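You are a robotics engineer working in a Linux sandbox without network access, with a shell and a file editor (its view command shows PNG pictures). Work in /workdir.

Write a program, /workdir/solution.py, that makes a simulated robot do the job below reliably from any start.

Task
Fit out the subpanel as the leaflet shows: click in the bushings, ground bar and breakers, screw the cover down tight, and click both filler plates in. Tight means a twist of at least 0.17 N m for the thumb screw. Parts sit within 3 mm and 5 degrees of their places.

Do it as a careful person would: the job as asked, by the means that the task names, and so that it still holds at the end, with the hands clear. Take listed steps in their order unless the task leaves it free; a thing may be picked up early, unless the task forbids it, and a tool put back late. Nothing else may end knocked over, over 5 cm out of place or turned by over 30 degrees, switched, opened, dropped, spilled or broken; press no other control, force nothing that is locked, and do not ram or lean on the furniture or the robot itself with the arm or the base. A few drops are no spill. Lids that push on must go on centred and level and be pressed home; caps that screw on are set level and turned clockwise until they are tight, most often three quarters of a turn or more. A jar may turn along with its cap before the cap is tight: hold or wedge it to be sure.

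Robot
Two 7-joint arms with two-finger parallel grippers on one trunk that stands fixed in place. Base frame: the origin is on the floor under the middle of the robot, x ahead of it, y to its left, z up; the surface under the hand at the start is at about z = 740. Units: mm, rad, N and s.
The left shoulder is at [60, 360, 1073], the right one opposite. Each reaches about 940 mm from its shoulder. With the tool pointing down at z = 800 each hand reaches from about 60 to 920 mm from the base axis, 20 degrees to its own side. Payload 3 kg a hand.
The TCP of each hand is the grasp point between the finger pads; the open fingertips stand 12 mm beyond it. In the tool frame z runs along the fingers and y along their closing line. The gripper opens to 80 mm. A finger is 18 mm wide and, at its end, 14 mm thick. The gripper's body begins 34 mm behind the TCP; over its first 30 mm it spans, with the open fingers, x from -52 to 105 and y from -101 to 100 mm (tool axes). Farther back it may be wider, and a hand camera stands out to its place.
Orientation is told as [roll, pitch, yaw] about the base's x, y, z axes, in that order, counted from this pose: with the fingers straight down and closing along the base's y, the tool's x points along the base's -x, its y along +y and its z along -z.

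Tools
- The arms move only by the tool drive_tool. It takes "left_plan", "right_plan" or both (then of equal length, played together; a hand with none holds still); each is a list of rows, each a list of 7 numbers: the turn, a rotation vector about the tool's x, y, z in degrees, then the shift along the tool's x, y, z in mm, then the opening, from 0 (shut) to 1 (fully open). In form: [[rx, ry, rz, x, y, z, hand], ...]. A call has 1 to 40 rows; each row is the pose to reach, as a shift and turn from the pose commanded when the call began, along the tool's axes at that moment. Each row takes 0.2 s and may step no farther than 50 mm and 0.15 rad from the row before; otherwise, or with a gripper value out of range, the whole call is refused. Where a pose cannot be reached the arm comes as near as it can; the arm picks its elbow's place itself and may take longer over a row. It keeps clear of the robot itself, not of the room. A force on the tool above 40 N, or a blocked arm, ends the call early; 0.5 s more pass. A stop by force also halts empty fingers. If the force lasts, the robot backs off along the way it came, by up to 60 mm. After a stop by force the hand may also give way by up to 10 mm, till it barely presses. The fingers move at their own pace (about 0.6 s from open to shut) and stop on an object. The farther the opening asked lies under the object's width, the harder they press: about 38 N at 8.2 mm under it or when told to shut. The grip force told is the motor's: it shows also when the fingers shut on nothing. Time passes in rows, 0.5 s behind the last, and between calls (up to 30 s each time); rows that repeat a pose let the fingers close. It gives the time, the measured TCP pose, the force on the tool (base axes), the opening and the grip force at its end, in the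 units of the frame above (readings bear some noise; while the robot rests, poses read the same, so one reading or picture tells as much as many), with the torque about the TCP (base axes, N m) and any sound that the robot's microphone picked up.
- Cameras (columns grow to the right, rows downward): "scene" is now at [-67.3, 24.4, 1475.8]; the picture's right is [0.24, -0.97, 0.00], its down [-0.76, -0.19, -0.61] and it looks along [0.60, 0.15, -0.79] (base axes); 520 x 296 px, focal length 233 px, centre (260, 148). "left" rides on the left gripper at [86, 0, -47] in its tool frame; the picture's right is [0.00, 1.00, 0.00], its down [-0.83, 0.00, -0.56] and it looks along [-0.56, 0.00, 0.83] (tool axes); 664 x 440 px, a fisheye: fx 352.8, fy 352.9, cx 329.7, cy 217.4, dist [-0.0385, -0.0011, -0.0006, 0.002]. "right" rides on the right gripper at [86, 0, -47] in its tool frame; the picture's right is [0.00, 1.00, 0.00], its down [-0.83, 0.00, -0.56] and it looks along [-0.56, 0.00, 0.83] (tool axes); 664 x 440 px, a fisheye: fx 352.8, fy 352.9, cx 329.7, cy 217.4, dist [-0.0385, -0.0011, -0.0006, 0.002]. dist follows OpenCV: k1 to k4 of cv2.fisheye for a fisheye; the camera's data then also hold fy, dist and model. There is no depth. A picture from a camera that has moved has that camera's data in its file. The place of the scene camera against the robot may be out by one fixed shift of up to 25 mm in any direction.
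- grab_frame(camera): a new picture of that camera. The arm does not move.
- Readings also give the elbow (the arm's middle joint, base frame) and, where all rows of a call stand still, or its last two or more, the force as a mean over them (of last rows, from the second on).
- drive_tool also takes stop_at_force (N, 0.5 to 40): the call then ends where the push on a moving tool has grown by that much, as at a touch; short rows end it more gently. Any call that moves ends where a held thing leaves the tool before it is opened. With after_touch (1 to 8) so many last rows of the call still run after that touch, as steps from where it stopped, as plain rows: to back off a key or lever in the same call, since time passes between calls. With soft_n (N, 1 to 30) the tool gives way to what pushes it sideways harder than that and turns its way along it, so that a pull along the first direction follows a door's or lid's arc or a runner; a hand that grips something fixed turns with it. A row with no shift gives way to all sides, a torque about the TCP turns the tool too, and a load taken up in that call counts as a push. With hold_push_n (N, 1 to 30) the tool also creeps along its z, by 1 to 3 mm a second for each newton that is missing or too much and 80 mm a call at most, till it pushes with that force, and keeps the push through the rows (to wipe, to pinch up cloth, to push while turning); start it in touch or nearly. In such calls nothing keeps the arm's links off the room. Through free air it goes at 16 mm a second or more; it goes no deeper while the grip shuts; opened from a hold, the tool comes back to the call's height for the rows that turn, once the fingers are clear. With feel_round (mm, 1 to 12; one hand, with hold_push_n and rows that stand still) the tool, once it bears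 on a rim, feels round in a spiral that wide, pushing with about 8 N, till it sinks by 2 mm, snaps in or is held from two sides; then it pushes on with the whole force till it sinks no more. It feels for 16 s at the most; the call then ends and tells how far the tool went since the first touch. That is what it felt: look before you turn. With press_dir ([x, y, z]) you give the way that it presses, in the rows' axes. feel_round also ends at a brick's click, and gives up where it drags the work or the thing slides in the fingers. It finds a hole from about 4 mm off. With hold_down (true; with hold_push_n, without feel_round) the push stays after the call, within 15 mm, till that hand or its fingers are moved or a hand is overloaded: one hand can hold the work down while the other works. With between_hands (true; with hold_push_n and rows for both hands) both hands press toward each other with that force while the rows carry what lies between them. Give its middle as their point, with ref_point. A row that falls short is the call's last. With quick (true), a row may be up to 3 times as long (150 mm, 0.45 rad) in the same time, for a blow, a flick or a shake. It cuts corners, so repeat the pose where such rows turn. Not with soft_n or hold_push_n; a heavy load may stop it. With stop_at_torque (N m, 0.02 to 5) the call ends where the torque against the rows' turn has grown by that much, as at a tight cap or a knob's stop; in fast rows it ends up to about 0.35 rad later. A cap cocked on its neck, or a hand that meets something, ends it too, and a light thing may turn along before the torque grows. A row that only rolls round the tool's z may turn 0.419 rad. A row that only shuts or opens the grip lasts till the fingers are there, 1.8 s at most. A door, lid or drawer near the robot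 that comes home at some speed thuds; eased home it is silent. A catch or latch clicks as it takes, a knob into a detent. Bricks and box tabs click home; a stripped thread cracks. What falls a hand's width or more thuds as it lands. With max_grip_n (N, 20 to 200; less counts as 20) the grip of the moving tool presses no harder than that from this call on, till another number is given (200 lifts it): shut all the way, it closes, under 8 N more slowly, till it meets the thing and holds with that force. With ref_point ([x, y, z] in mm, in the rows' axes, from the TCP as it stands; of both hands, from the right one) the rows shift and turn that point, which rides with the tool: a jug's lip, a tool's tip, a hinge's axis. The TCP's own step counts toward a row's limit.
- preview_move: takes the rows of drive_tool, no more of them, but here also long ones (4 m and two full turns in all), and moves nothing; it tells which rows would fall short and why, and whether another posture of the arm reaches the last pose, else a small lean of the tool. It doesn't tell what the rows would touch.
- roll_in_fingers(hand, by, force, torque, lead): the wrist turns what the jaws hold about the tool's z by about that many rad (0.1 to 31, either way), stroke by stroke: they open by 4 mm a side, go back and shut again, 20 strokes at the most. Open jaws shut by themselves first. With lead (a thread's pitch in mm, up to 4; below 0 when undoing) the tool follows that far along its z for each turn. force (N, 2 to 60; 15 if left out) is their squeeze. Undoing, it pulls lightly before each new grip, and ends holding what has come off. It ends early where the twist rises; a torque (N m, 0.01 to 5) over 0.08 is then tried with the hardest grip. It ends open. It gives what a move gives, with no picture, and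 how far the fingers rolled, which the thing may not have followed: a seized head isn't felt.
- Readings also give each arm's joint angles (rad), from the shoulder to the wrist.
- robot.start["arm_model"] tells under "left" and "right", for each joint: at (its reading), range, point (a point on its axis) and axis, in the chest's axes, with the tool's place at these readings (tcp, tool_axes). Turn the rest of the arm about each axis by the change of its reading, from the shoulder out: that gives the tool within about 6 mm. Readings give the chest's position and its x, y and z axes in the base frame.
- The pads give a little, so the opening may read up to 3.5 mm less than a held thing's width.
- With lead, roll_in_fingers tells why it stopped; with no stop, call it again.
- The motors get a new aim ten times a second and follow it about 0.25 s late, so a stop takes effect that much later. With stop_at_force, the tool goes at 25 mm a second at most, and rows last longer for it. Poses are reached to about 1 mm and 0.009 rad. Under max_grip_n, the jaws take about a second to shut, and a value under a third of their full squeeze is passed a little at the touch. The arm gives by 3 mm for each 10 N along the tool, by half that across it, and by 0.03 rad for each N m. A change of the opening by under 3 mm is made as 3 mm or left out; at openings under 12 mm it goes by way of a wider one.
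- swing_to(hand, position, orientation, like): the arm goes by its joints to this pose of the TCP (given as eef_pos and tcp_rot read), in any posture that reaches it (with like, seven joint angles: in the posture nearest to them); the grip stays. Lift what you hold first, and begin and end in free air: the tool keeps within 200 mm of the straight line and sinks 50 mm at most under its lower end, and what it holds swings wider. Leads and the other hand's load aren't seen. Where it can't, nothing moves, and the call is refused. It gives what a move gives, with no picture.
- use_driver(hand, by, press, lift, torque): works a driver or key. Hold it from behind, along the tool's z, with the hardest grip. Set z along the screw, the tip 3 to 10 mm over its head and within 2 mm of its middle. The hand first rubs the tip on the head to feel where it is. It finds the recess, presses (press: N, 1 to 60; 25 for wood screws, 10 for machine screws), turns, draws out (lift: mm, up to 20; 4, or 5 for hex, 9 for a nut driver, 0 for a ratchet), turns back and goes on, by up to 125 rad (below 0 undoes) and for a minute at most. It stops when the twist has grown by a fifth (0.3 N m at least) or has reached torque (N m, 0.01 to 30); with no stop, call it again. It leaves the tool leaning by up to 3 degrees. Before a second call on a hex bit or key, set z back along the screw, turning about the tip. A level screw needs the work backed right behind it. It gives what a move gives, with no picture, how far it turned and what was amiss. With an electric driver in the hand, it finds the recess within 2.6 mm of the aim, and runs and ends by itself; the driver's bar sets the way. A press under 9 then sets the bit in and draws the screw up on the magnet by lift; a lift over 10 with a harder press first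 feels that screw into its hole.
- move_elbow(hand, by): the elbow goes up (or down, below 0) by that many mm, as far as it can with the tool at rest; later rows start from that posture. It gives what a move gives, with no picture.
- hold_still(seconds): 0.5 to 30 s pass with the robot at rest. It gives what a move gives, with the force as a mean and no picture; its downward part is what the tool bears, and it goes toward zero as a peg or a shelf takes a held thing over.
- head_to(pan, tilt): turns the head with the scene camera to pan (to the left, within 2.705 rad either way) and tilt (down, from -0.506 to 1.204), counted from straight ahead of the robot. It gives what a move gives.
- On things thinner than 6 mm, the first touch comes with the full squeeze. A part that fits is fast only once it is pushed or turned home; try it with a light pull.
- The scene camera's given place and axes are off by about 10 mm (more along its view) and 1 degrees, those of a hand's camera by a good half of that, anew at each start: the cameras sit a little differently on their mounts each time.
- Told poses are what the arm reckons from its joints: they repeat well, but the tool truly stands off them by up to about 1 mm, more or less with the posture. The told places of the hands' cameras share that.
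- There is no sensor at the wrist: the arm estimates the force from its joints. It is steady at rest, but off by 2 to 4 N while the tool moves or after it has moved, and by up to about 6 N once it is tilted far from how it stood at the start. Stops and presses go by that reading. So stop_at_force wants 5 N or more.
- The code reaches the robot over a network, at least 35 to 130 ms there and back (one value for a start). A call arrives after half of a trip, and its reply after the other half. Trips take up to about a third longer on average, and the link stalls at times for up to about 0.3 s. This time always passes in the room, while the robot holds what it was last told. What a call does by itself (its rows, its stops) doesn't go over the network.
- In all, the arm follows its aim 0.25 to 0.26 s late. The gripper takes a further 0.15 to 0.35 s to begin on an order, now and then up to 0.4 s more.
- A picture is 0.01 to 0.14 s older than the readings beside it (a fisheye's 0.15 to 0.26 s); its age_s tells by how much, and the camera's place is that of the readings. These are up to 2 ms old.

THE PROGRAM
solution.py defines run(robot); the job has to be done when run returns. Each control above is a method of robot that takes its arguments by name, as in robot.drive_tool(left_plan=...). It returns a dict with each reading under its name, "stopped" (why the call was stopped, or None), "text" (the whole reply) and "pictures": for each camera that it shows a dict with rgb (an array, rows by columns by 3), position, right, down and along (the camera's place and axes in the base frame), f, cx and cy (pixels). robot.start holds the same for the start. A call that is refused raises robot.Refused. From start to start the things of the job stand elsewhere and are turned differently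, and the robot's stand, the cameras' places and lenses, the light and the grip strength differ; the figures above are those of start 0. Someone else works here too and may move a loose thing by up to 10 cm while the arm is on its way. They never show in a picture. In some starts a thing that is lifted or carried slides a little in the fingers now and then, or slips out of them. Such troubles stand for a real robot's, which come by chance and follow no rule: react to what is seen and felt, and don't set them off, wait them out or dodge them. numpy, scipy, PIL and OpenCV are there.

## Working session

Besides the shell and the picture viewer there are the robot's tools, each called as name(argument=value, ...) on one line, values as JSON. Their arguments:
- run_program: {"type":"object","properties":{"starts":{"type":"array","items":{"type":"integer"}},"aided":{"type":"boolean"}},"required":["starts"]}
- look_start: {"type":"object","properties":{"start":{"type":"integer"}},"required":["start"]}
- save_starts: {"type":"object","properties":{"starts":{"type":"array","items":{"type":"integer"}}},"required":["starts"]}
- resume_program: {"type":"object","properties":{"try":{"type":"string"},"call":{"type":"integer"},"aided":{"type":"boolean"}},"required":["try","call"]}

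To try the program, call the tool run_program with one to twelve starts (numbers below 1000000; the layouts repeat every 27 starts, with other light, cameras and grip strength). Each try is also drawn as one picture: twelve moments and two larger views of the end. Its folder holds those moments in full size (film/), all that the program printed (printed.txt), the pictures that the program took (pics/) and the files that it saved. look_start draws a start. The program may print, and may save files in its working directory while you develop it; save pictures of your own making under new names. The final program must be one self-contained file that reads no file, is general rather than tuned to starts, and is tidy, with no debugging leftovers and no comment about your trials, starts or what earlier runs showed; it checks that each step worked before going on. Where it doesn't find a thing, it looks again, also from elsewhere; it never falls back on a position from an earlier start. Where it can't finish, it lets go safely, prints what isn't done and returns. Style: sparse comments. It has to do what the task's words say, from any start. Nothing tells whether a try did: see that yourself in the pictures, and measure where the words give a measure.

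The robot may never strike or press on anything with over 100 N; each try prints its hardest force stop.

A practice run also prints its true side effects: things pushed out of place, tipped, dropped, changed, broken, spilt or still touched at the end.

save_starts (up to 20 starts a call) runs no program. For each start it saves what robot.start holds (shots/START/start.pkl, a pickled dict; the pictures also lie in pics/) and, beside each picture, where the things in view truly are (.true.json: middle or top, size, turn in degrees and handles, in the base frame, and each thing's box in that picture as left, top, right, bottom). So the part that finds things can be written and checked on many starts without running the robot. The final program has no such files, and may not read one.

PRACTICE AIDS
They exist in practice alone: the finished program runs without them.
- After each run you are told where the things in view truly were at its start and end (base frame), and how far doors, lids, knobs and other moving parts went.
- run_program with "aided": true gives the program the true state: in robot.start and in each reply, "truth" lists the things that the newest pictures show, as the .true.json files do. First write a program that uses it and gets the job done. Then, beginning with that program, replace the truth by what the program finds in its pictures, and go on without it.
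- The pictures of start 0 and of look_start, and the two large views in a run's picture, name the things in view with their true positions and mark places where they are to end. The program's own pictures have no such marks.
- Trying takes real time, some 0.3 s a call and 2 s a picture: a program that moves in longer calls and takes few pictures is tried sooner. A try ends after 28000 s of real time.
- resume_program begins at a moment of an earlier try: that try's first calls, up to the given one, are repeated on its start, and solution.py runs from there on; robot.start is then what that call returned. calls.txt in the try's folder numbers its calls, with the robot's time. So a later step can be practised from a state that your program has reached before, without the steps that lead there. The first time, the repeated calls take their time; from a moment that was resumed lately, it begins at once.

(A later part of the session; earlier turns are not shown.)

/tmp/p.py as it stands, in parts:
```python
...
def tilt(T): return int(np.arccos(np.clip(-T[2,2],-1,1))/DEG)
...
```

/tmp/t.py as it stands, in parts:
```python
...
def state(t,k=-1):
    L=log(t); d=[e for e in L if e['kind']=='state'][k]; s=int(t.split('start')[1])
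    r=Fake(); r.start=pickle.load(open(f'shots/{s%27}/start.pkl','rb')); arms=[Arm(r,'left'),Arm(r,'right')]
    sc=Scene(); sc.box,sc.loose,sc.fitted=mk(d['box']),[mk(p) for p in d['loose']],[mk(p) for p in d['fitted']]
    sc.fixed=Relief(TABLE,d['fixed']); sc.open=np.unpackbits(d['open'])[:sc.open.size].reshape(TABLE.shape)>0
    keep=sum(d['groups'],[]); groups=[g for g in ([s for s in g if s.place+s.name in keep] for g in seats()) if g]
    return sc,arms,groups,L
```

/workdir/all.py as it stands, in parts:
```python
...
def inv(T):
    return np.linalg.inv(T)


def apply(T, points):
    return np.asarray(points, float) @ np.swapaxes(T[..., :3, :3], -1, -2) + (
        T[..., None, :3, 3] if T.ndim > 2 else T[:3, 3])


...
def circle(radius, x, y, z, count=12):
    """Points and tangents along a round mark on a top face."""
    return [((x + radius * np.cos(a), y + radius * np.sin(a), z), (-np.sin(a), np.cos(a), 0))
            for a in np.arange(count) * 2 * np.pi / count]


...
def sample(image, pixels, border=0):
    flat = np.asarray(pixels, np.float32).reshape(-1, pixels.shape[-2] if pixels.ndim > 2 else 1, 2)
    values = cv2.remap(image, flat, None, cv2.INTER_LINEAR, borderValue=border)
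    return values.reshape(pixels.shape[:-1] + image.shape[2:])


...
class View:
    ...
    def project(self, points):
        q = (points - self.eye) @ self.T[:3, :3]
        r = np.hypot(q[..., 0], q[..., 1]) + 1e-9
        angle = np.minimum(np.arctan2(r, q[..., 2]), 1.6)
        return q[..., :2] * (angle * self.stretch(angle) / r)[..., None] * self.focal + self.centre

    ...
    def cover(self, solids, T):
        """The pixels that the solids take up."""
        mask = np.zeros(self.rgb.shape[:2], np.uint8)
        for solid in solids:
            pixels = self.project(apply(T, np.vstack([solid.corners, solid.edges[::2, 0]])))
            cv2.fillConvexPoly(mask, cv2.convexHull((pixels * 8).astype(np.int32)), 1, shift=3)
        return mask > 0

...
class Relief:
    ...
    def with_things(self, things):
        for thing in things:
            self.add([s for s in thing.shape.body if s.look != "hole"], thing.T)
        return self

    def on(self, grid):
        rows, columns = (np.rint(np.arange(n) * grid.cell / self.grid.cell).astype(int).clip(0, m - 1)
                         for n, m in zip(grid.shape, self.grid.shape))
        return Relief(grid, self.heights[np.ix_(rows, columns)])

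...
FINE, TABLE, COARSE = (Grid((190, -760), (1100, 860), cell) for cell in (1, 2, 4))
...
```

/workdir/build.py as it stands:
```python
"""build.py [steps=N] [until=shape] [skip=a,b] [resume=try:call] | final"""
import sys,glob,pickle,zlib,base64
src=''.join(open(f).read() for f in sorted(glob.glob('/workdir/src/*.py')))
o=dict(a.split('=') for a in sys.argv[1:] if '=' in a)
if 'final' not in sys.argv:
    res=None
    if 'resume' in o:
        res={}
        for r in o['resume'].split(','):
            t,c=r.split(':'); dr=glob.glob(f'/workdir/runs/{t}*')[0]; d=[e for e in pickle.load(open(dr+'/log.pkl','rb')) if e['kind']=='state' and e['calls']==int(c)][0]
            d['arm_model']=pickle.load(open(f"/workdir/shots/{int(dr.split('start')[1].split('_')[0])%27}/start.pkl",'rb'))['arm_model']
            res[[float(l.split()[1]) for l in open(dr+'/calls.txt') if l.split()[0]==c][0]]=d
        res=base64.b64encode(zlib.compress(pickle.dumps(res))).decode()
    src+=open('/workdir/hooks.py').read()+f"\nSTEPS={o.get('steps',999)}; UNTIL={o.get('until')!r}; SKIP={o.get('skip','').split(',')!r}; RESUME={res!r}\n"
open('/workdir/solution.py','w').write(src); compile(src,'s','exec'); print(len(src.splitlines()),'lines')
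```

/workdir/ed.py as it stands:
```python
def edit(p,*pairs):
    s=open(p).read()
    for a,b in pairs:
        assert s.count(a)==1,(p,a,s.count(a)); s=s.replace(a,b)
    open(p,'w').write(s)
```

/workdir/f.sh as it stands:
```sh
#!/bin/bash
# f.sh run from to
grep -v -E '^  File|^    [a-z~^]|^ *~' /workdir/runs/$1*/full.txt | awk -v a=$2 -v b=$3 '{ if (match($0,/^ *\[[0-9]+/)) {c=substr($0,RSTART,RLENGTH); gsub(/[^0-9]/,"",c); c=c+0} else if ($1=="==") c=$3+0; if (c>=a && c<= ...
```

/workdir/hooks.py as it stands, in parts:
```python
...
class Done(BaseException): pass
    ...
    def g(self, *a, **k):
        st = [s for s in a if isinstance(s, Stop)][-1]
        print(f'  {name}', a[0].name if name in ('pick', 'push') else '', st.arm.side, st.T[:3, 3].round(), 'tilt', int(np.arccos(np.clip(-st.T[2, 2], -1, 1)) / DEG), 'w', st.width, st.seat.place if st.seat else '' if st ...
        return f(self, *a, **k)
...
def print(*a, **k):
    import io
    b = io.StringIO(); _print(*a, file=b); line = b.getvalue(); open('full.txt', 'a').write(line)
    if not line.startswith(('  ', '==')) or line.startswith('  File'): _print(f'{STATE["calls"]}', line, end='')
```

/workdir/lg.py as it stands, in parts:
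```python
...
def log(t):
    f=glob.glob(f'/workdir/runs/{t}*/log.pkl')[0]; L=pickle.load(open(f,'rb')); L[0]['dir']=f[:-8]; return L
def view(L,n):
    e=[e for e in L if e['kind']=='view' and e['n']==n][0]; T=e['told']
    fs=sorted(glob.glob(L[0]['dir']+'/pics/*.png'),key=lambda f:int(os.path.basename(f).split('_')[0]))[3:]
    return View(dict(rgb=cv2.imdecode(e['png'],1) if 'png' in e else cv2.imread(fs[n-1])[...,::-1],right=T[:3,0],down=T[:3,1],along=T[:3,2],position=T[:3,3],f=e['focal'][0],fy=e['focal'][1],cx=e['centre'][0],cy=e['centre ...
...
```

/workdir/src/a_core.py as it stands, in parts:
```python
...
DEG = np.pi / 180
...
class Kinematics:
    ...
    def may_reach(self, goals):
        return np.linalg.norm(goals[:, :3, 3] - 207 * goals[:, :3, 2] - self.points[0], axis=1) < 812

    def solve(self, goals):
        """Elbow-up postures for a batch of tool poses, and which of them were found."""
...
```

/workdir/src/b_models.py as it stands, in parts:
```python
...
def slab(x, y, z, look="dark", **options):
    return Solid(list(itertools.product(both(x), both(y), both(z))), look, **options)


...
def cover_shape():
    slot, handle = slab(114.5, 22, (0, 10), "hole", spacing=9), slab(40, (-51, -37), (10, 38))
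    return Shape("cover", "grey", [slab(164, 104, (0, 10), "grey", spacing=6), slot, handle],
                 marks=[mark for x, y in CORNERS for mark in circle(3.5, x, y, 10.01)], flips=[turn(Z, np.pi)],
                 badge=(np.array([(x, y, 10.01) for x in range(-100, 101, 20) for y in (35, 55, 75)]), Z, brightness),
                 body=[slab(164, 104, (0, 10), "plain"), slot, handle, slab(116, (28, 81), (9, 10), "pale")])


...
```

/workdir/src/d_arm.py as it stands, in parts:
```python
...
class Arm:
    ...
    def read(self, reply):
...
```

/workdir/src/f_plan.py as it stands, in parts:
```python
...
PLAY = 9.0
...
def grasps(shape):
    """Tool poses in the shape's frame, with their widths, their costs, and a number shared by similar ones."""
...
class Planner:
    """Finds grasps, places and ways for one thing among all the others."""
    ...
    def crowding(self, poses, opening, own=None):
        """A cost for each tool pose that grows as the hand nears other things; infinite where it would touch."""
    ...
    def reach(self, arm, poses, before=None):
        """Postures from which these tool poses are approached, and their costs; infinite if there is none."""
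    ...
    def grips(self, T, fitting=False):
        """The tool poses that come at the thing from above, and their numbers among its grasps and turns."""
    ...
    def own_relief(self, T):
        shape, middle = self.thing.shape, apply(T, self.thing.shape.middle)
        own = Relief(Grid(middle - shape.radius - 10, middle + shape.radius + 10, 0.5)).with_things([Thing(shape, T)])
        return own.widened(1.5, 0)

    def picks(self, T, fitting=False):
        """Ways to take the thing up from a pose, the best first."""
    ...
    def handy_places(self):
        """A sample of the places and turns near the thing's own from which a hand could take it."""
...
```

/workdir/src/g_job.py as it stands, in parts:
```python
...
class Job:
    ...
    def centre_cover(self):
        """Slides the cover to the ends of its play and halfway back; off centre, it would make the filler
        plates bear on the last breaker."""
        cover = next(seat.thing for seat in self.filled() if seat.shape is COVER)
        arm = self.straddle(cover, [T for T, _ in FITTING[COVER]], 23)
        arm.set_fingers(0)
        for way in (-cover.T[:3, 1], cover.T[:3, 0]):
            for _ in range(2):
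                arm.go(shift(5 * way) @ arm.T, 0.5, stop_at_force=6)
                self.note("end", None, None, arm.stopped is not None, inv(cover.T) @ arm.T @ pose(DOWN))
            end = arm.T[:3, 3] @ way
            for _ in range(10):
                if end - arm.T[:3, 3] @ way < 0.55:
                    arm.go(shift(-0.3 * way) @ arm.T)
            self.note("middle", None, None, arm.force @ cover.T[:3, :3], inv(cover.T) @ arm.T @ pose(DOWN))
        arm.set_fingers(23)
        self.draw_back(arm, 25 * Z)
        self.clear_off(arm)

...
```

```bash
cd /workdir; cat lg.py; cat /tmp/t.py; grep -n "^def \|^class \|    def " src/c_vision.py; ./f.sh 037_start119 270 600 120 | grep -E "EXP|end|middle|feel|round [-0-9]|heard|install"
```

```text
exec(open('/tmp/o.py').read())
def log(t):
    f=glob.glob(f'/workdir/runs/{t}*/log.pkl')[0]; L=pickle.load(open(f,'rb')); L[0]['dir']=f[:-8]; return L
def view(L,n):
    e=[e for e in L if e['kind']=='view' and e['n']==n][0]; T=e['told']
    fs=sorted(glob.glob(L[0]['dir']+'/pics/*.png'),key=lambda f:int(os.path.basename(f).split('_')[0]))[3:]
    return View(dict(rgb=cv2.imdecode(e['png'],1) if 'png' in e else cv2.imread(fs[n-1])[...,::-1],right=T[:3,0],down=T[:3,1],along=T[:3,2],position=T[:3,3],f=e['focal'][0],fy=e['focal'][1],cx=e['centre'][0],cy=e['centre'][1],dist=e['dist']),e['tool'],e['gap'],e['mount'],e.get('gains',1.0))
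def fits(L,n): return [e for e in L if e['kind']=='fit' and e['n']==n]
def mk(p): return Thing(SH[p[0]],p[1],p[2],p[3])
def picview(run,name,gap=50):
    import json
    j=json.load(open(f'/workdir/runs/{run}/pics/{name}.json')); j['rgb']=cv2.imread(f'/workdir/runs/{run}/pics/{name}.png')[...,::-1].copy()
    T=pose(Rotation.from_matrix(np.c_[j['right'],j['down'],j['along']]).as_matrix(),j['position'])
    return View(j,T@inv(CAMERA),gap,np.zeros(6))
def classes(v):
    c=np.zeros(v.rgb.shape,np.uint8)
    for k,col in (('table',(60,110,160)),('grey',(150,60,60)),('dark',(70,70,70)),('pale',(255,255,255)),('toggle',(0,0,255))): c[v.looks[k]]=col
    return c[::-1,::-1]
if __name__=='__main__' and len(sys.argv)>2 and sys.argv[0].endswith('lg.py'):
    L=log(sys.argv[1]); ims=[]
    for n in map(int,sys.argv[2:]):
        v=view(L,n); im=draw(v,[Thing(SH[e['shape']],e['T']) for e in fits(L,n)]); cv2.putText(im,str(n),(5,20),0,0.6,(0,255,255),2); ims.append(im)
    cv2.imwrite('/tmp/a.png',stack([ims[k:k+2] for k in range(0,len(ims),2)]))
exec(open('/tmp/p.py').read().split("if __name__")[0]); exec(open('/workdir/lg.py').read().split('\n',1)[1].split('if __name__')[0])
def state(t,k=-1):
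    L=log(t); d=[e for e in L if e['kind']=='state'][k]; s=int(t.split('start')[1])
    r=Fake(); r.start=pickle.load(open(f'shots/{s%27}/start.pkl','rb')); arms=[Arm(r,'left'),Arm(r,'right')]
    sc=Scene(); sc.box,sc.loose,sc.fitted=mk(d['box']),[mk(p) for p in d['loose']],[mk(p) for p in d['fitted']]
    sc.fixed=Relief(TABLE,d['fixed']); sc.open=np.unpackbits(d['open'])[:sc.open.size].reshape(TABLE.shape)>0
    keep=sum(d['groups'],[]); groups=[g for g in ([s for s in g if s.place+s.name in keep] for g in seats()) if g]
    return sc,arms,groups,L
8:def sample(image, pixels, border=0):
14:def grow(mask, radius):
19:class View:
22:    def __init__(self, picture, tool, gap, mount, gains=1.0):
33:    def balance(self, gains):
37:    def mount(self, correction):
41:    def stretch(self, angle):
45:    def project(self, points):
51:    def on_plane(self, pixels, z):
59:    def cover(self, solids, T):
67:    def classify(self):
99:    def against(self, ground, things, look):
121:def white_balance(views):
131:class Grid:
134:    def __init__(self, low, high, cell):
139:    def points(self, z):
143:    def place(self, i, j):
146:    def read(self, values, points):
151:def peak(scores):
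160:def match_table(views, grid, reach, half=16):
183:def calibrate(views, grid):
189:        def misfit(guess):
206:def hidden_by(solids, eye, points):
215:def outline(shape, T, eye):
240:def toward_table(shape):
245:def find_edges(shape, T, view, reach, taken):
276:def fit(shape, T, taken, freedom=PLANAR, reaches=(6, 3, 1.5)):
298:def agreement(shape, T, taken):
327:def taken_by(things, views):
337:def views_of(taken, thing, most=7):
349:def badge_score(shape, T, taken):
363:def toggle_colour(thing, views):
379:def inspect(thing, taken):
399:def votes(views, points, masks):
416:def templates(shape, cell):
436:def candidates(shape, evidence, grid, window):
456:def detect(views, grid, shapes, known, allowed):
473:    def accept(thing):
508:def stray_poses(shape, taken, centre, ground):
527:    def rate(poses):
550:def detect_stray(views, grid, shape, known, allowed, ground):
573:def polish(thing, views, things):
   [275|42] end True [  0.7 -46.4  34. ] [ -0.   -0.2 180. ]
   [276|42] end True [  0.8 -46.4  34. ] [  -0.     0.2 -179.9]
   [280|42] middle [ 1.6 -2.3  0.4] [  0.2 -45.5  34.1] [  0.    0.  179.7]
   [281|42] end True [  0.7 -45.4  34.1] [  0.    0.  179.8]
      [282] drive_tool heard: pop 
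   [282|42] end True [  1.1 -45.4  33.8] [  0.   0. 180.]
      [283] drive_tool heard: snap 
   [284|42] middle [ 1.8 -1.1 -0.3] [  0.3 -45.6  33.7] [  0.    0.  179.8]
  EXP corner 3 right [ -0.1 -45.7] [ -0.  -45.7] [ -0.1 -45.7] [ -0.1 -45.7]
  install  right [509. -11. 834.] tilt 37 w 24 corner 2
   [339|43] feel 2.0 [-0.2 -0.2  2. ] [0. 0. 0.]
  install  left [674. 275. 830.] tilt 0 w 24 corner 1
   [392|44] feel 8.75 [-0.4  0.7  8.8] [0. 0. 0.]
   [393|44] round 1.55 [ 0.8 -2.1  1.6] [0. 0. 0.]
  install  right [507. 275. 831.] tilt 0 w 24 corner 4
   [445|45] feel 5.7 [ 0.3 -0.1  5.7] [0. 0. 0.]
   [446|45] round 0.5 [ 1.5 -0.2  0.5] [0. 0. 0.]
  install  right [590.  43. 826.] tilt 0 w 24 slot 11
   [505|47] feel 4.6 [0.3 0.2 4.6] [0. 0. 0.]
      [506] drive_tool heard: snap 
   [506|47] round -0.2 [ 0.6 -0.8 -0.2] [0. 0. 0.]
  install  right [590.  24. 826.] tilt 0 w 24 slot 12
   [575|55] feel 4.7 [0.1 0.2 4.7] [0. 0. 0.]
   [576|55] round 1.0 [ 1.3 -1.   1. ] [0. 0. 0.]
      [577] drive_tool heard: snap 
```

```bash
cd /workdir; export OMP_NUM_THREADS=1 OPENBLAS_NUM_THREADS=1; sed -i "s/arms=\[Arm(r,'left'),Arm(r,'right')\]/arms=[Arm(r,'left',Ear()),Arm(r,'right',Ear())]/" /tmp/t.py /tmp/p.py; grep -n "Arm(" /tmp/*.py dev.py lg.py | cut -c1-140; sed -n 245,325p src/c_vision.py
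```

```text
/tmp/p.py:4:    r=Fake(); r.start=pickle.load(open(f'shots/{s%27}/start.pkl','rb')); arms=[Arm(r,'left',Ear()),Arm(r,'right',Ear())]
/tmp/t.py:4:    r=Fake(); r.start=pickle.load(open(f'shots/{s%27}/start.pkl','rb')); arms=[Arm(r,'left',Ear()),Arm(r,'right',Ear())]
def find_edges(shape, T, view, reach, taken):
    """For each point of the outline: the point, the direction across, how far that way the picture has
    the edge (nan if it has none), the size of a pixel there, and whether anything is in the way."""
    points, across, mark = outline(shape, T, view.eye)
    if len(points):
        seen = (sample(view.valid.view(np.uint8), view.project(points)) > 0) & (~mark | (reach <= 4))
        points, across, mark = points[seen], across[seen], mark[seen] | (shape is BAR)
    if not len(points):
        return np.zeros((0, 9))
    pixel = np.linalg.norm(points - view.eye, axis=1) / view.focal[0]
    count = int(reach / (0.5 * pixel.mean())) + 8
    offsets = 0.5 * pixel[:, None] * np.arange(-count, count + 1)
    pixels = view.project(points[:, None] + offsets[..., None] * across[:, None])
    change = np.gradient(ndimage.gaussian_filter1d(sample(view.image, pixels), 1.0, axis=1), axis=1)
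    rise = np.where(mark[:, None], np.linalg.norm(change, axis=2) / 3, change @ toward_table(shape))
    table = sample(view.looks["brownish"].view(np.uint8), pixels) > 0
    inside = sample(view.looks["grey"].view(np.uint8), pixels) > 0
    covered = sample(taken[view].view(np.uint8), pixels)[:, count] > 0
    crest = np.zeros(rise.shape, bool)
    crest[:, 5:-5] = ((rise[:, 5:-5] >= rise[:, 4:-6]) & (rise[:, 5:-5] > rise[:, 6:-4])
                      & (mark[:, None] | table[:, 10:] & inside[:, :-10]))
    merit = rise * crest / (1 + (offsets / (reach + pixel[:, None])) ** 2)
    k, rows = np.clip(merit.argmax(1), 1, 2 * count - 1), np.arange(len(points))
    a, b, c = rise[rows, k - 1], rise[rows, k], rise[rows, k + 1]
    found = offsets[rows, k] + 0.25 * pixel * (a - c) / np.minimum(a - 2 * b + c, -1e-6)
    return np.c_[points, across, np.where(crest[rows, k] & (b > 1.0) & ~covered, found, np.nan), pixel, covered]


PLANAR, LEVEL, FREE = np.eye(6)[:, 2:5], np.eye(6)[:, 2:], np.eye(6)


def fit(shape, T, taken, freedom=PLANAR, reaches=(6, 3, 1.5)):
    """Moves a shape till its outline lies on the edges in the views, which map to the pixels that other
    things take up. Returns the pose and the share of the outline that then lies on an edge."""
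    share = 0.0
    for reach in reaches:
        rows = np.vstack([np.zeros((0, 9))] + [find_edges(shape, T, view, reach, taken) for view in taken])
        good = rows[np.isfinite(rows[:, 6])]
        if len(good) < 8:
            return T, 0.0
        middle, gap, pixel = apply(T, shape.middle), good[:, 6], good[:, 7]
        A = np.c_[np.cross(good[:, :3] - middle, good[:, 3:6]), good[:, 3:6]] @ freedom
        steady = freedom.T @ np.diag([shape.radius ** 2] * 3 + [1] * 3) @ freedom * (8 if shape.round else 1)
        A, steady = np.c_[A, pixel], np.pad(steady * 0.3, (0, 1)) + np.diag([0] * len(steady) + [30])
        step = np.zeros(A.shape[1])
        for scale in (1, 0.7, 0.5, 0.35, 0.35):
            weight = 1 / (1 + ((gap - A @ step) / (scale * max(reach * 0.6, 1.2))) ** 2) ** 2 / (0.3 + pixel) ** 2
            step = np.linalg.solve(A.T @ (A * weight[:, None]) + steady, A.T @ (weight * gap))
        T = about(middle, twist(freedom @ step[:-1])) @ T
        share = np.sum(np.abs(gap - A @ step) < 0.5 + 0.7 * pixel) / np.sum(1 - 0.8 * rows[:, 8])
    return T, share


def agreement(shape, T, taken):
    """How much of the views a shape explains that nothing else does (mm² a view), which share
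    of its pixels that is, and which share shows bare table."""
    sums = np.zeros(4)
    solids = shape.shown(T)
    main = [s for s in solids if s.look == shape.look]
    for view, other in taken.items():
        eye = apply(inv(T), view.eye)
        masks = {shape.look: view.cover(main, T)}
        for solid in solids:
            if solid.look != shape.look:
                mask = view.cover([solid], T)
                if solid.look != "hole" and hidden_by(main, eye, solid.corners).mean() > 0.7:
                    mask &= ~masks[shape.look]
                masks[shape.look] &= ~mask
                masks[solid.look] = mask | masks.get(solid.look, False)
        area = (np.linalg.norm(eye - shape.middle) / view.focal[0]) ** 2
        for look, mask in masks.items():
            if look != "hole":
                at = np.flatnonzero(mask & view.valid)
                free = ~other.flat[at]
                stress = 3 if look == "toggle" else 1
                sums += area * stress * np.array([len(at), free.sum(), (view.looks[look].flat[at] & free).sum(),
                                                  (view.looks["bare"].flat[at] & free).sum()])
    whole, free, new, bare = sums
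    free = 0.75 * free + 0.25 * whole + 1e-6
    return (new - 2 * bare) / max(len(taken), 1), new / free, bare / free
```

```bash
cd /workdir; export OMP_NUM_THREADS=1 OPENBLAS_NUM_THREADS=1; cat > /tmp/h.py <<'E'
exec(open('/tmp/t.py').read())
for r in ('035_start103','035_start117','035_start118','035_start119','035_start121','032_start111','032_start113'):
    L=log(r)
    for e in [e for e in L if e['kind']=='fit' and e['shape']=='cover'][:1]:
        v=view(L,e['n']); T=e['T']; eye=apply(inv(T),v.eye); out=[]
        for y0,z in ((-51,38),(-37,38),(-51,10),(-37,10)):
            ys=np.arange(-4,4.01,0.1)+y0
            P=np.array([[(x,y,z) for y in ys] for x in range(-30,31,4)],float)
            prof=sample(v.image,v.project(apply(T,P))).mean((0,2)); g=np.abs(np.gradient(ndimage.gaussian_filter1d(prof,3)))
            out.append(f'{ys[g.argmax()]:.1f}({g.max():.1f})')
        print(r,eye.round(),*out)
E
python /tmp/h.py
```

```text
035_start103 [-87. -45. 203.] -51.8(1.7) -38.3(1.8) -53.0(1.3) -37.3(1.4)
035_start117 [ 78. -45. 202.] -51.9(1.7) -38.6(1.9) -52.9(1.2) -37.6(1.5)
035_start118 [-83. -39. 206.] -51.6(2.2) -38.1(1.8) -53.7(1.7) -38.0(1.4)
035_start119 [-88. -45. 215.] -51.5(1.4) -37.9(0.6) -52.5(1.2) -36.6(0.4)
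035_start121 [ 93. -37. 218.] -51.2(1.9) -37.5(2.0) -53.5(1.5) -37.6(1.6)
032_start111 [-87. -44. 209.] -51.7(1.7) -38.2(1.2) -53.0(1.5) -37.4(0.9)
032_start113 [-91. -48. 209.] -51.8(2.5) -38.4(1.8) -52.3(1.9) -37.0(1.3)
```

```bash
cd /workdir; python - <<'E'
from ed import edit
edit('src/b_models.py',('slab(40, (-51, -37), (10, 38))','slab(40, (-52, -38), (10, 38))'))
edit('src/g_job.py',
('''        for way in (-cover.T[:3, 1], cover.T[:3, 0]):''','''        for way, back in ((-cover.T[:3, 1], 0.55), (-cover.T[:3, 0], 0.8)):'''),
('''            for _ in range(10):
                if end - arm.T[:3, 3] @ way < 0.55:''','''            for _ in range(14):
                if end - arm.T[:3, 3] @ way < back:'''))
E
./f.sh 035_start120 560 745 150
```

```text
   [566|61] pick 0.81 [ 0.  -0.6 -0.4] [-0.1  0.  -0. ]
  put_down  right [374.   6. 755.] tilt 0 w 41 
   [576|61] down 0.5 [-0.2 -0.2 -0.5] [0.4 0.  0.2]
== call 579 t=1016 wall=956 blue breaker
  pick blue breaker right [ 541. -400.  758.] tilt 22 w 42 
   [585|62] pick 0.93 [ 0.  -0.6  0.4] [ 0.1 -0.   0. ]
  put_down  right [ 363. -103.  799.] tilt 67 w 42 
   [596|62] down 0.97 [ 0.9  0.4 -0.4] [ 0.2  0.  -0.1]
== call 599 t=1050 wall=983 blue breaker
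  pick blue breaker left [ 369. -109.  794.] tilt 0 w 42 
   [605|63] pick 0.97 [ 0.2 -0.2 -0. ] [-0.   0.  -0.4]
  install  left [590.  18. 820.] tilt 0 w 42 slot 7
   [620|63] feel 1.2 [ 0.8 -0.   1.2] [0. 0. 0.]
   [621|63] press (12, False) [12.4  0.1 81.7]
   [622|63] press (20, False) [12.4  0.2 81.7]
      [623] drive_tool heard: snap 
   [623|63] press (28, True) [11.8 -0.3 80.5]
== call 628 t=1102 wall=1026 red breaker
  pick red breaker right [ 661. -500.  758.] tilt 30 w 42 
   [634|64] pick 0.92 [0.  0.2 0.7] [ -0.    0.3 180. ]
== call 634 t=1113 wall=1033 red breaker
  pick red breaker right [ 662. -501.  758.] tilt 30 w 42 
   [637|65] pick 0.91 [ 0.   0.2 -0.1] [0.3 0.  0. ]
  put_down  right [ 364. -104.  797.] tilt 59 w 42 
   [646|65] down 1.85 [ 1.8 -0.4 -0.5] [ 0.1 -0.   0. ]
== call 649 t=1141 wall=1056 red breaker
  pick red breaker left [ 369. -109.  794.] tilt 0 w 42 
   [656|66] pick 0.91 [-0.4 -0.6  0. ] [-0.  -0.   0.4]
  install  left [590.  -1. 820.] tilt 0 w 42 slot 8
   [671|66] feel 1.3 [ 1.  -0.2  1.3] [0. 0. 0.]
   [672|66] press (12, False) [32.3  0.1 81.8]
   [673|66] press (20, False) [32.2 -0.2 81.8]
      [674] drive_tool heard: snap 
   [674|66] press (28, True) [31.4 -0.4 80.6]
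== call 679 t=1194 wall=1101 yellow breaker
  push yellow breaker right [ 816. -154.  775.] tilt 26 w 0.0 (np.int64(80), array([ 45.4, -32.7,   0. ]))
   [686|67] pick 0.82 [ 0.   0.6 -0.9] [-0.1 -0.  -0. ]
   [689|67] pushed None [ 1.3 -1.3 -0.5] [0.1 0.2 0.1]
   [710|72] look [] [ 955.6 -221.7  749. ] [0. 0. 0.]
== call 710 t=1257 wall=1151 yellow breaker
no hand can get at a yellow breaker
   [725|77] look [] [ 951.2 -211.2  749. ] [0. 0. 0.]
== call 725 t=1315 wall=1240 yellow breaker
no hand can get at a yellow breaker
   [740|82] look [] [ 951.2 -211.1  749. ] [0. 0. 0.]
== call 740 t=1373 wall=1335 yellow breaker
no hand can get at a yellow breaker
```

View /workdir/runs/035_start120/film.png

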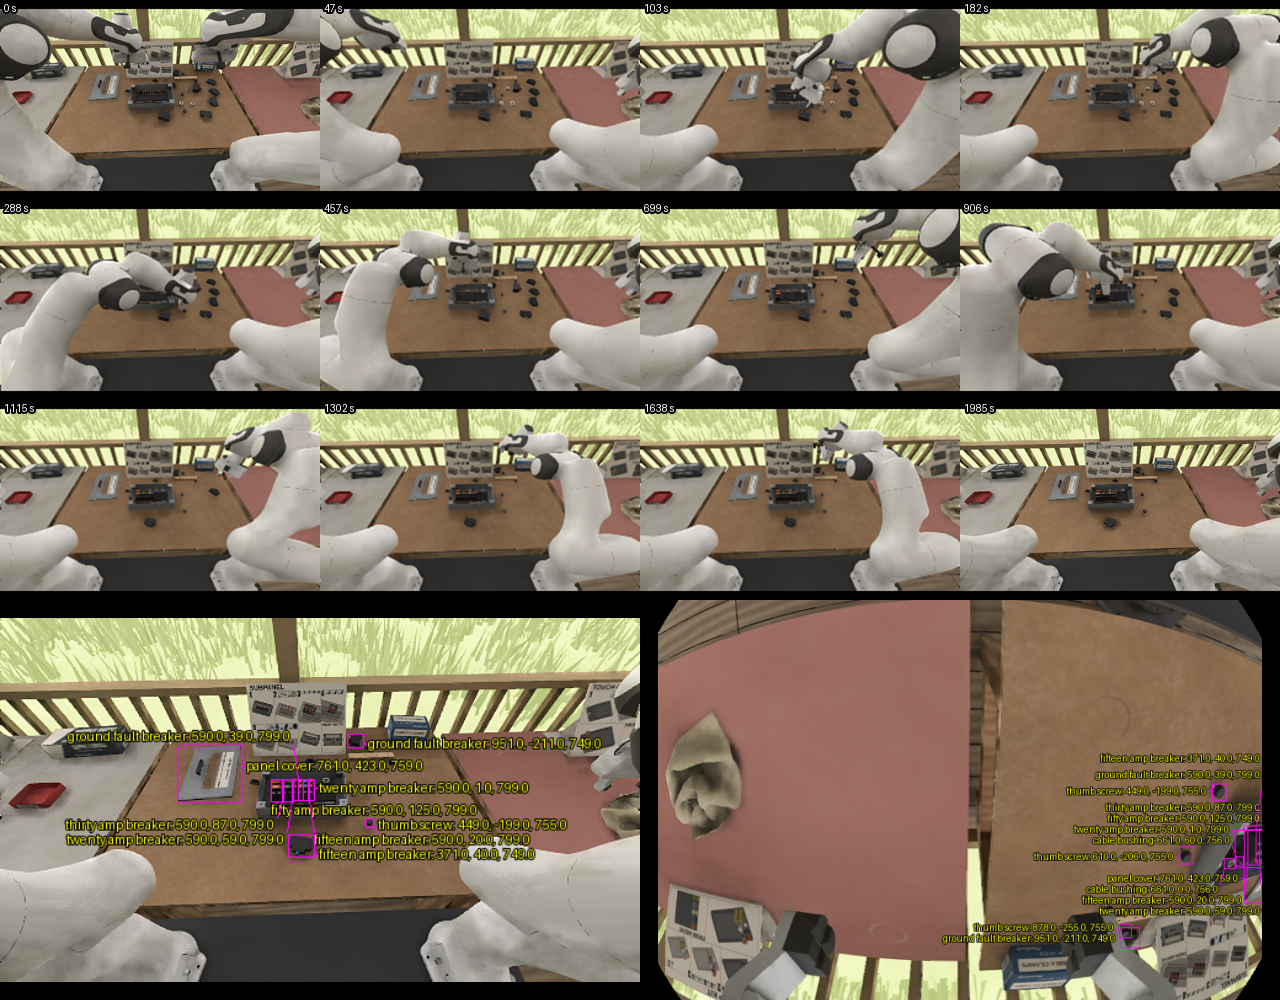

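```bash
cd /workdir; export OMP_NUM_THREADS=1 OPENBLAS_NUM_THREADS=1; python build.py >/dev/null; cat /tmp/p.py; cat /tmp/o.py; sed -n 283,400p src/f_plan.py
```

```text
exec(open('/tmp/o.py').read())
class Fake: pass
def load(s):
    r=Fake(); r.start=pickle.load(open(f'shots/{s%27}/start.pkl','rb')); arms=[Arm(r,'left',Ear()),Arm(r,'right',Ear())]
    sc=Scene(); ts=dets(s); sc.box=[t for t in ts if t.shape is BOX][0]; sc.loose=[t for t in ts if t.shape is not BOX]
    H,sc.open=pickle.load(open(f'/tmp/fix{s}.pkl','rb')); sc.fixed=Relief(TABLE,H)
    return sc,arms
def tilt(T): return int(np.arccos(np.clip(-T[2,2],-1,1))/DEG)
def simulate(s,sc=None,arms=None):
    if sc is None: sc,arms=load(s)
    log=[]; t0=time.time(); n=0
    for group0 in seats():
        group=list(group0); tries=0
        while group:
            tries+=1; res=choose(sc,arms,group)
            if not res: res=choose(sc,arms,group,margin=0.4); log.append('TIGHT')
            if not res or tries>5*len(group0)+8:
                t=[t for t in sc.loose if t.name==group[0].name][0]
                log.append(f'**STUCK {t.name[:12]}{restno(t)}@{t.middle[:2].round().astype(int).tolist()}**'); sc.loose.remove(t); group.pop(); continue
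            t,p,goal=res; pl=Planner(sc,arms,t); arm,hold,w=p.arm,p.hold,p.width; n+=1
            if p.end is not None:
                own=Relief(Grid(t.middle-t.shape.radius-30,t.middle+t.shape.radius+30,1)).with_things([t]); c=flat(t.middle)
                sl=Slide(own,apply(p.T,finger_points(p.opening))[:,2].min()-740,Field(FINE,sc.fixed.on(FINE).with_things([sc.box]).heights>0),c); F=finger_points(p.opening); tips=apply(p.T[None],F[F[:,2]>-12]); tips=np.where(tips[...,2]<740+own.heights.max(),flat(tips),0)
                d=flat(p.end[:3,3]-p.T[:3,3]); rng=np.random.default_rng(n)
                pc,sp,ok=list(itertools.islice(sl.follow(tips,np.array([d/abs(d)]),rng.uniform(.1,1),rng.uniform(.5,1.1)),int(round(abs(d)/8))))[-1]
                log.append(f'PUSH:{t.shape.name.split()[-1][:3]}@{t.middle[:2].round().astype(int).tolist()}{arm.side[0]}{tilt(p.T)}g{p.opening}L{abs(d):.0f}->{(pc-c)[0]:.0f}/{np.angle(sp[0])/DEG:.0f}')
                t.T=planar(pc,sp)[0]@shift(-c.real,-c.imag,0)@t.T; continue
            txt=t.shape.name.split()[-1][:3]+('W' if t.shape is WIDE else '')+f'{restno(t)}{arm.side[0]}{tilt(p.T)}'
            e=apart(p.T@hold@np.eye(4),t.T)[1] if not t.shape.round else np.arccos(np.clip((p.T@hold)[:3,2]@t.T[:3,2],-1,1))
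            if t.shape.symmetry==2: e=min(e,apart(p.T@hold@t.shape.alike[1],t.T)[1])
            if e>0.01: txt+=f'(skew{int(e/DEG)})'
            st=pl.to_table(arm,hold,w,away=goal.middle) if goal else pl.onward(arm,hold,w,group)
            if isinstance(st,tuple):
                k=st[1]; txt+='>pass'; st=pl.onward(k.arm,k.hold,k.width,group,True)
            if not st: log.append(txt+'**NOWHERE**'); continue
            t.T=st.T@st.hold
            if st.seat:
                sc.loose.remove(t); sc.fitted.append(t); group.remove(st.seat)
                if tilt(p.T)>46 or 'pass' in txt: log.append(txt+f'>in{tilt(st.T)}')
            else:
                t.T=t.shape.settled(t.T,740); (goal or t.shape not in (NARROW,WIDE) or 'pass' in txt) and log.append(txt+f'>{"AWAY" if goal else restno(t)}:{tilt(st.T)}')
    print(s,int(time.time()-t0),'s',n,'picks',' '.join(log),flush=True)
if __name__=='__main__':
    for s in map(int,sys.argv[1:]): simulate(s)
exec(open('/workdir/dev.py').read())
def ortho(v,T,xr,yr,sc=5,step=10):
    xs=np.arange(*xr,1/sc); ys=np.arange(*yr,1/sc)[::-1]
    P=np.dstack([*np.meshgrid(xs,ys),np.zeros((len(ys),len(xs)))])
    im=np.ascontiguousarray(sample((255*(v.rgb/255.)**0.7).astype(np.uint8),v.project(apply(T,P)))[...,::-1])
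    for x in range(int(np.ceil(xr[0]/step))*step,xr[1],step):
        u=int((x-xr[0])*sc); cv2.line(im,(u,0),(u,7),(0,255,255),1); cv2.line(im,(u,im.shape[0]-7),(u,im.shape[0]),(0,255,255),1); cv2.putText(im,str(x),(u+1,17),0,0.3,(0,255,255))
        for y in range(int(np.ceil(yr[0]/step))*step,yr[1],step): cv2.circle(im,(u,int((yr[1]-y)*sc)-1),1,(255,255,0),-1)
    for y in range(int(np.ceil(yr[0]/step))*step,yr[1],step): cv2.putText(im,str(y),(0,int((yr[1]-y)*sc)+2),0,0.3,(0,255,255))
    return im
def stack(rows):
    rows=[np.hstack([np.pad(i,((0,max(j.shape[0] for j in r)-i.shape[0]),(0,4),(0,0))) for i in r]) for r in rows]
    w=max(r.shape[1] for r in rows); return np.vstack([np.pad(r,((0,4),(0,w-r.shape[1]),(0,0))) for r in rows])
SH={s.name:s for s in PARTS+[BOX,COVER]}
def dets(s): return [Thing(SH[n],T,c) for n,c,T in pickle.load(open(f'/tmp/det{s}.pkl','rb'))]
def views(s):
    vs,tr=loaded(glob.glob(f'runs/01[6-9]_start{s}/survey.pkl')[0]); return vs['left']+vs['right']
        if arm.thing and arm.thing.shape is not COVER and risk([]) > 4:
            detours = [[moved(arm.q + (goal - arm.q) * k / count, self.random.normal((0, 0, 0), (110, 110, 15)))
                        for k in range(1, count)] for count in (2, 3) * 60]
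            options = itertools.chain(sorted([[], *detours], key=risk)[:30], options)
        for vias in options:
            if room(postures(vias)).min() > least:
                return [q for a, b in itertools.pairwise([arm.q, *vias, goal]) for q in split(a, b)]

    def viewpoint(self, arm, eye, target):
        """A tool pose and posture that put the arm's camera at the eye and turn it to the target."""
        along = unit(target - eye)
        right = unit(np.cross(along, Y))
        camera = pose(np.c_[right, np.cross(along, right), along], eye)
        poses = np.array([camera @ turn(Z, roll * DEG) @ turn(X, nod * DEG) @ inv(CAMERA)
                          for roll in range(0, 360, 30) for nod in (0, 12)])
        q, cost = self.reach(arm, poses, poses)
        cost += 0.2 * np.abs(q - arm.q).sum(1) + 0.5 * awkwardness(poses)
        cost[self.wide.clearance(apply(poses, np.vstack([HAND_POINTS, finger_points(80)]))) < 25] = np.inf
        if np.isfinite(cost.min()):
            return poses[cost.argmin()], q[cost.argmin()]

    def grips(self, T, fitting=False):
        """The tool poses that come at the thing from above, and their numbers among its grasps and turns."""
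        shape = self.thing.shape
        local, _, _, kinds = grasps(shape)
        turns, index = np.divmod(np.arange(shape.symmetry * len(local)), len(local))
        poses = T @ shape.alike[turns] @ local[index]
        good = (poses[:, 2, 2] < -0.15) & (np.abs(poses[:, 2, 1]) < (0.45 if not shape.round or abs(T[2, 2]) > 0.9 else 0.1))
        good &= (kinds[index] < 0) | (not fitting or shape is SCREW)
        return poses[good], index[good], turns[good]

    def own_relief(self, T):
        shape, middle = self.thing.shape, apply(T, self.thing.shape.middle)
        own = Relief(Grid(middle - shape.radius - 10, middle + shape.radius + 10, 0.5)).with_things([Thing(shape, T)])
        return own.widened(1.5, 0)

    def picks(self, T, fitting=False):
        """Ways to take the thing up from a pose, the best first."""
        local, widths, costs, kinds = grasps(self.thing.shape)
        poses, index, turns = self.grips(T, fitting)
        cost, own = costs[index] + awkwardness(poses), self.own_relief(T)
        near = np.array([arm.kinematics.may_reach(poses) for arm in self.arms])
        cost[~near.any(0)] = np.inf
        for width in np.unique(widths):
            some = np.flatnonzero(np.isfinite(cost) & (widths[index] == width))
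            cost[some] += self.crowding(poses[some], width + PLAY, own)
        picks = []
        for arm, within in zip(self.arms, near):
            order = np.argsort(cost)[:np.isfinite(cost).sum()]
            order = order[within[order]][:4000]
            groups = kinds[index[order]] * 100 + turns[order]
            rank = np.array([np.sum(groups[:k] == group) for k, group in enumerate(groups)], int)
            for chosen in (order[rank == 0][:300], order[rank > 0][::-1][:300]):
                postures, strain = self.reach(arm, poses[chosen])
                strain += 0.001 * np.clip(-arm.sign * T[1, 3], 0, None)
                picks += [Stop(arm, poses[k], raised(poses[k], HOVER), q, cost[k] + extra, inv(local[index[k]]),
                               widths[index[k]], widths[index[k]] + PLAY)
                          for k, q, extra in zip(chosen, postures, strain) if np.isfinite(extra)]
                if np.isfinite(strain).sum() > 5:
                    break
        return sorted(picks, key=lambda pick: pick.cost)

    def to_seat(self, arm, hold, width, seats):
        """The best way to bring the held thing into one of the seats, if its hold allows that."""
        shape = self.thing.shape
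        if shape is not SCREW:
            spin = shape.alike if shape.round else [np.eye(4)]
            errors = [inv(T) @ S @ inv(hold) for T, w in FITTING[shape] for S in spin if abs(w - width) < 1]
            if not any(np.linalg.norm(rotvec(E)) < 0.09 and np.all(np.abs(E[:3, 3]) < (4, 3, 2.2)) for E in errors):
                return None
        options = [(seat, self.scene.box.T @ seat.home @ T @ inv(hold)) for seat in seats for T in seat.ways]
        poses = np.array([T for _, T in options])
        postures, cost = self.reach(arm, poses)
        cost += np.array([0.02 * k for seat in seats for k in range(len(seat.ways))]) * (shape is not SCREW)
        if shape is SCREW:
            cost += self.crowding(poses, width + PLAY) + 2 * awkwardness(poses)
        k = cost.argmin()
        if np.isfinite(cost[k]):
            return Stop(arm, poses[k], raised(poses[k], HOVER), postures[k], cost[k], hold, width, width + PLAY,
                        options[k][0])

    def direct(self, T, seats):
        """A pick from this pose that goes straight into a seat."""
        best, known = None, {}
        for pick in self.picks(T, fitting=True):
            key = (pick.arm, pick.hold.round(1).tobytes())
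            if best and pick.cost > best.cost or key not in known and len(known) > 30:
                break
            if key not in known:
                known[key] = self.to_seat(pick.arm, pick.hold, pick.width, seats)
            if known[key] and (not best or pick.cost + known[key].cost < best.cost):
                best = dataclasses.replace(pick, cost=pick.cost + known[key].cost)
        return best

    def rests_for(self, hold, width, upright):
        """The ways of resting in which a hand with this hold can set the thing down, each with a cost."""
        shape, found = self.thing.shape, []
        for k, rest in enumerate(shape.rests[:1] if upright else shape.rests):
            for T in rest @ (shape.alike if shape.symmetry > 1 and abs(rest[2, 2]) < 0.9 else shape.alike[:1]):
                T = shape.settled(T, 0)
                tool = T @ inv(hold)
                if abs(tool[2, 1]) < 0.2 and tool[2, 2] < -0.1:
                    body, tips = (apply(tool, points)[:, 2].min() for points in (HAND_CORNERS, finger_points(round(width))))
                    if body > 4 and tips > -0.5:
                        unsteady = k == 0 and shape is SCREW or k > 2
                        found.append((awkwardness(tool) + 4 / body + (k > 0) + 3 * unsteady, raised(T, max(0, 2 - tips))))
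        return sorted(found, key=lambda rest: rest[0])

    def room(self):
        """How far each place on the table is from anything."""
        taken = (self.reliefs[0].on(TABLE).heights > 0) | ~self.scene.open
        taken[:35] = True
        return ndimage.distance_transform_edt(~taken) * TABLE.cell

    def spots(self):
        """Free places on the table, with a cost that favours room and nearness to both arms."""
```

```bash
cd /workdir; export OMP_NUM_THREADS=1 OPENBLAS_NUM_THREADS=1; cat > /tmp/u.py <<'E'
exec(open('/tmp/t.py').read())
L=log('035_start120'); S=[e for e in L if e['kind']=='state']; k=[i for i,e in enumerate(S) if e['calls']==679][0]
sc,arms,groups,L=state('035_start120',k)
t=[t for t in sc.loose if t.name=='yellow breaker'][0]; print(t.T.round(2))
H=sc.fixed.on(FINE).with_things(sc.things).heights
im=cv2.applyColorMap(np.clip(H*2,0,255).astype(np.uint8),cv2.COLORMAP_JET)
for m in (1,0.4):
    pl=Planner(sc,arms,t,margin=m); print('picks',len(pl.picks(t.T)))
pl=Planner(sc,arms,t); P,S_=pl.handy_places(); print(len(P))
for p in P: cv2.circle(im,(int(p.imag+760),int(p.real-190)),1,(255,255,255),-1)
im=im[480:910,300:900][::-1,::-1]; cv2.imwrite('/tmp/a.png',cv2.resize(im,None,fx=1.6,fy=1.6))
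poses,index,turns=pl.grips(t.T); local,widths,costs,kinds=grasps(t.shape)
near=arms[1].kinematics.may_reach(poses); print(len(poses),near.sum())
own=pl.own_relief(t.T); c=np.full(len(poses),np.inf)
for w in np.unique(widths):
    some=np.flatnonzero(widths[index]==w); c[some]=pl.crowding(poses[some],w+PLAY,own)
ok=np.isfinite(c); print('free',ok.sum(),'near',(ok&near).sum())
q,st=pl.reach(arms[1],poses[ok&near]); print(np.isfinite(st).sum(), arms[1].kinematics.solve(poses[ok&near])[1].sum())
print(collections.Counter((int(kinds[i]),tilt(T)//10*10,int(np.arctan2(T[1,2],T[0,2])/DEG)//30*30) for i,T in zip(index[ok],poses[ok])))
E
python /tmp/u.py; sed -n 400,445p src/f_plan.py; sed -n 85,165p src/a_core.py
```

```text
[[  -0.      0.95    0.3   899.88]
 [  -0.     -0.3     0.95 -219.37]
 [   1.      0.      0.    749.  ]
 [   0.      0.      0.      1.  ]]
picks 0
picks 0
955
4410 1114
free 0 near 0
0 0
Counter()
        """Free places on the table, with a cost that favours room and nearness to both arms."""
        places = Grid((250, -560), (700, 620), 30).points(TABLE_Z).reshape(-1, 3)
        room = TABLE.read(self.room, places) - self.thing.shape.radius
        cost = np.linalg.norm(places[:, :2] - (390, self.scene.box.T[1, 3] / 2), axis=1) / 250 + np.clip(70 - room, 0, 70) / 30
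        return places[room > 12], cost[room > 12]

    def to_table(self, arm, hold, width, upright=False, wanted=None, away=None):
        """A way to set the held thing down, in a pose that is wanted, or away from a place."""
        places, costs = self.spots
        if away is not None:
            distance = np.linalg.norm(places[:, :2] - away[:2], axis=1)
            costs = 0.5 * costs + 10 * (distance < 190) + (np.abs(places[:, 1] - self.scene.box.T[1, 3] / 2) < 150)
        yaws = np.array([turn(Z, a * DEG) for a in range(0, 360, 15)])
        for _, rest in self.rests_for(hold, width, upright)[:2]:
            k, j = np.divmod(np.arange(len(places) * len(yaws)), len(yaws))
            poses = (yaws @ rest @ inv(hold))[j]
            poses[:, :3, 3] += places[k]
            cost, tries = costs[k] + self.random.random(len(k)) * 0.4, 0
            for some in in_chunks(np.argsort(cost), 250, 3000):
                total = cost[some] + self.crowding(raised(poses[some], 0.8), width + PLAY + 6) * 2
                some, total = some[np.isfinite(total)], total[np.isfinite(total)]
                postures, strain = self.reach(arm, poses[some])
                for n in np.argsort(total + strain)[:min(np.isfinite(strain).sum(), 6)]:
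                    T, tries = poses[some[n]], tries + 1
                    if not wanted or wanted(T @ hold):
                        return Stop(arm, T, raised(T, HOVER), postures[n], total[n] + strain[n], hold, width, width + PLAY + 3)
                if tries > 15:
                    break

    def nearest_place(self, arm):
        """A way to set the held thing down as it hangs, as near as there is room."""
        load = apply(arm.hold, self.thing.shape.skin)
        lowest = min(apply(arm.T, points)[:, 2].min() - spare
                     for points, spare in ((load, 0), (finger_points(round(arm.gap)), 2.5), (HAND_CORNERS, 6)))
        ways = Grid((-400, -500), (400, 500), 20).points(TABLE_Z - lowest).reshape(-1, 3)
        closed, opening = Relief(TABLE, 99 * grow(~self.scene.open, 10)), min(arm.gap + PLAY + 6, 80)
        room = TABLE.read(self.room, ways + apply(arm.T, load).mean(0)) - self.thing.shape.radius
        for some in in_chunks(np.argsort(np.linalg.norm(ways, axis=1) + 3 * np.clip(25 - room, 0, 60)), 60, len(ways)):
            poses = np.array([shift(way) @ arm.T for way in ways[some]])
            under = apply(poses, load) * (1, 1, 0) + TABLE_Z * Z
            poses = poses[(self.reliefs[2].clearance(under) > -1) & (closed.clearance(under) > -1) & (under[..., 0].min(1) > 230)]
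            poses = poses[np.isfinite(self.crowding(poses, opening))]
            for T, q, cost in zip(poses, *self.reach(arm, poses)):
                if np.isfinite(cost):
                    beneath = np.linalg.norm((T - arm.T)[:2, 3]) < 1
                    return Stop(arm, T, arm.T if beneath else raised(T, HOVER), q, cost, arm.hold, arm.width, opening)
class Kinematics:
    def __init__(self, model, chest):
        self.at = np.array(model["at"])
        self.low, self.high = np.array(model["range"]).T
        self.points = apply(chest, model["point"])
        self.axes = unit(np.array(model["axis"]) @ chest[:3, :3].T)
        self.tool = chest @ pose(Rotation.from_matrix(np.array(model["tool_axes"]).T).as_matrix(), model["tcp"])
        self.cross = np.cross(np.eye(3), self.axes[:, None])
        self.sense = np.sign(self.axes[0, 2])

    def forward(self, q):
        """Tool poses, joint points and joint axes for a batch of postures."""
        n = len(q)
        R, p = np.tile(np.eye(3), (n, 1, 1)), np.zeros((n, 3))
        points, axes = np.zeros((n, 7, 3)), np.zeros((n, 7, 3))
        for j, K in enumerate(self.cross):
            points[:, j], axes[:, j] = R @ self.points[j] + p, R @ self.axes[j]
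            a = (q[:, j] - self.at[j])[:, None, None]
            R = R @ (np.eye(3) + np.sin(a) * K + (1 - np.cos(a)) * (K @ K))
            p = points[:, j] - R @ self.points[j]
        T = np.tile(np.eye(4), (n, 1, 1))
        T[:, :3, :3], T[:, :3, 3] = R @ self.tool[:3, :3], R @ self.tool[:3, 3] + p
        return T, points, axes

    def refine(self, goals, q, steps=25, roll_freely=False):
        """Damped least squares from the given postures. Returns the postures and which reach their goal."""
        q = q.copy()
        low, high = self.low + 0.12, self.high - 0.12
        low[3] = 0.50
        for step in range(steps + 1):
            T, points, axes = self.forward(q)
            error = np.c_[(goals[:, :3, 3] - T[:, :3, 3]) / 300,
                          rotvec(goals[:, :3, :3] @ T[:, :3, :3].transpose(0, 2, 1))]
            size = np.linalg.norm(error, axis=1)
            if step == steps or np.all(size < 1e-3):
                break
            J = np.concatenate([np.cross(axes, T[:, None, :3, 3] - points) / 300, axes], axis=2)
            free = np.clip(np.minimum(q - low, high - q) / 0.25, 0.04, 1) * [1, 1, 0.3, 1, 1, 1, 1]
            JW = J * free[:, :, None]
            damping = (1e-4 + 0.05 * size ** 2)[:, None, None] * np.eye(6)
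            move = (JW @ np.linalg.solve(J.transpose(0, 2, 1) @ JW + damping, error[:, :, None]))[:, :, 0]
            q += move * np.minimum(1, 0.5 / (np.abs(move).max(1, keepdims=True) + 1e-9))
            if roll_freely:
                q[:, :6] = np.clip(q[:, :6], low[:6], high[:6])
            else:
                q = np.clip(q, low, high)
        if roll_freely:
            middle = (low[6] + high[6]) / 2
            q[:, 6] = (q[:, 6] - middle + np.pi) % (2 * np.pi) - np.pi + middle
        return q, (size < 4e-3) & (q[:, 6] >= low[6]) & (q[:, 6] <= high[6])

    def may_reach(self, goals):
        return np.linalg.norm(goals[:, :3, 3] - 207 * goals[:, :3, 2] - self.points[0], axis=1) < 812

    def solve(self, goals):
        """Elbow-up postures for a batch of tool poses, and which of them were found."""
        goals = np.asarray(goals).reshape(-1, 4, 4)
        best, found = np.tile(self.at, (len(goals), 1)), np.zeros(len(goals), bool)
        flange = goals[:, :3, 3] - 207 * goals[:, :3, 2] - self.points[0]
        for swivel, wrist in ((0, 0), (0.8, 0.8), (-0.8, -0.8), (0.4, -1.5), (-0.4, 1.5)):
            todo = np.flatnonzero(self.may_reach(goals) & ~found)
            if not len(todo):
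                break
            q = np.tile([0, 0.3, swivel, 1.9, wrist, 0.9, 0.0], (len(todo), 1))
            q[:, 0] = self.sense * np.arctan2(flange[todo, 1], flange[todo, 0]) - 0.6 * swivel
            T, _, axes = self.forward(q)
            want, have = goals[todo, :3, 0], T[:, :3, 0]
            q[:, 6] = np.arctan2((np.cross(have, want) * axes[:, 6]).sum(1), (have * want).sum(1))
            q, ok = self.refine(goals[todo], q, roll_freely=True)
            ok &= (self.forward(q)[1][:, 3, 2] > self.points[0, 2] - 130) & (np.abs(q[:, 2]) < 1.9)
            best[todo[ok]], found[todo[ok]] = q[ok], True
        return best, found

    def balls(self, q):
        """Spheres that cover the forearm and wrist, as centres (n, k, 3) and radii (k)."""
        T, points, axes = self.forward(q)
        elbow, wrist, side = points[:, 3], points[:, 5], axes[:, 5]
        flange = T[:, :3, 3] - 207 * T[:, :3, 2]
        centres = [elbow, 0.7 * elbow + 0.3 * wrist, 0.35 * elbow + 0.65 * wrist, wrist + 50 * side,
                   wrist - 50 * side, flange, flange + 60 * T[:, :3, 2]]
        return np.stack(centres, axis=1), np.array([100, 85, 95, 62, 62, 60, 52.0])
```

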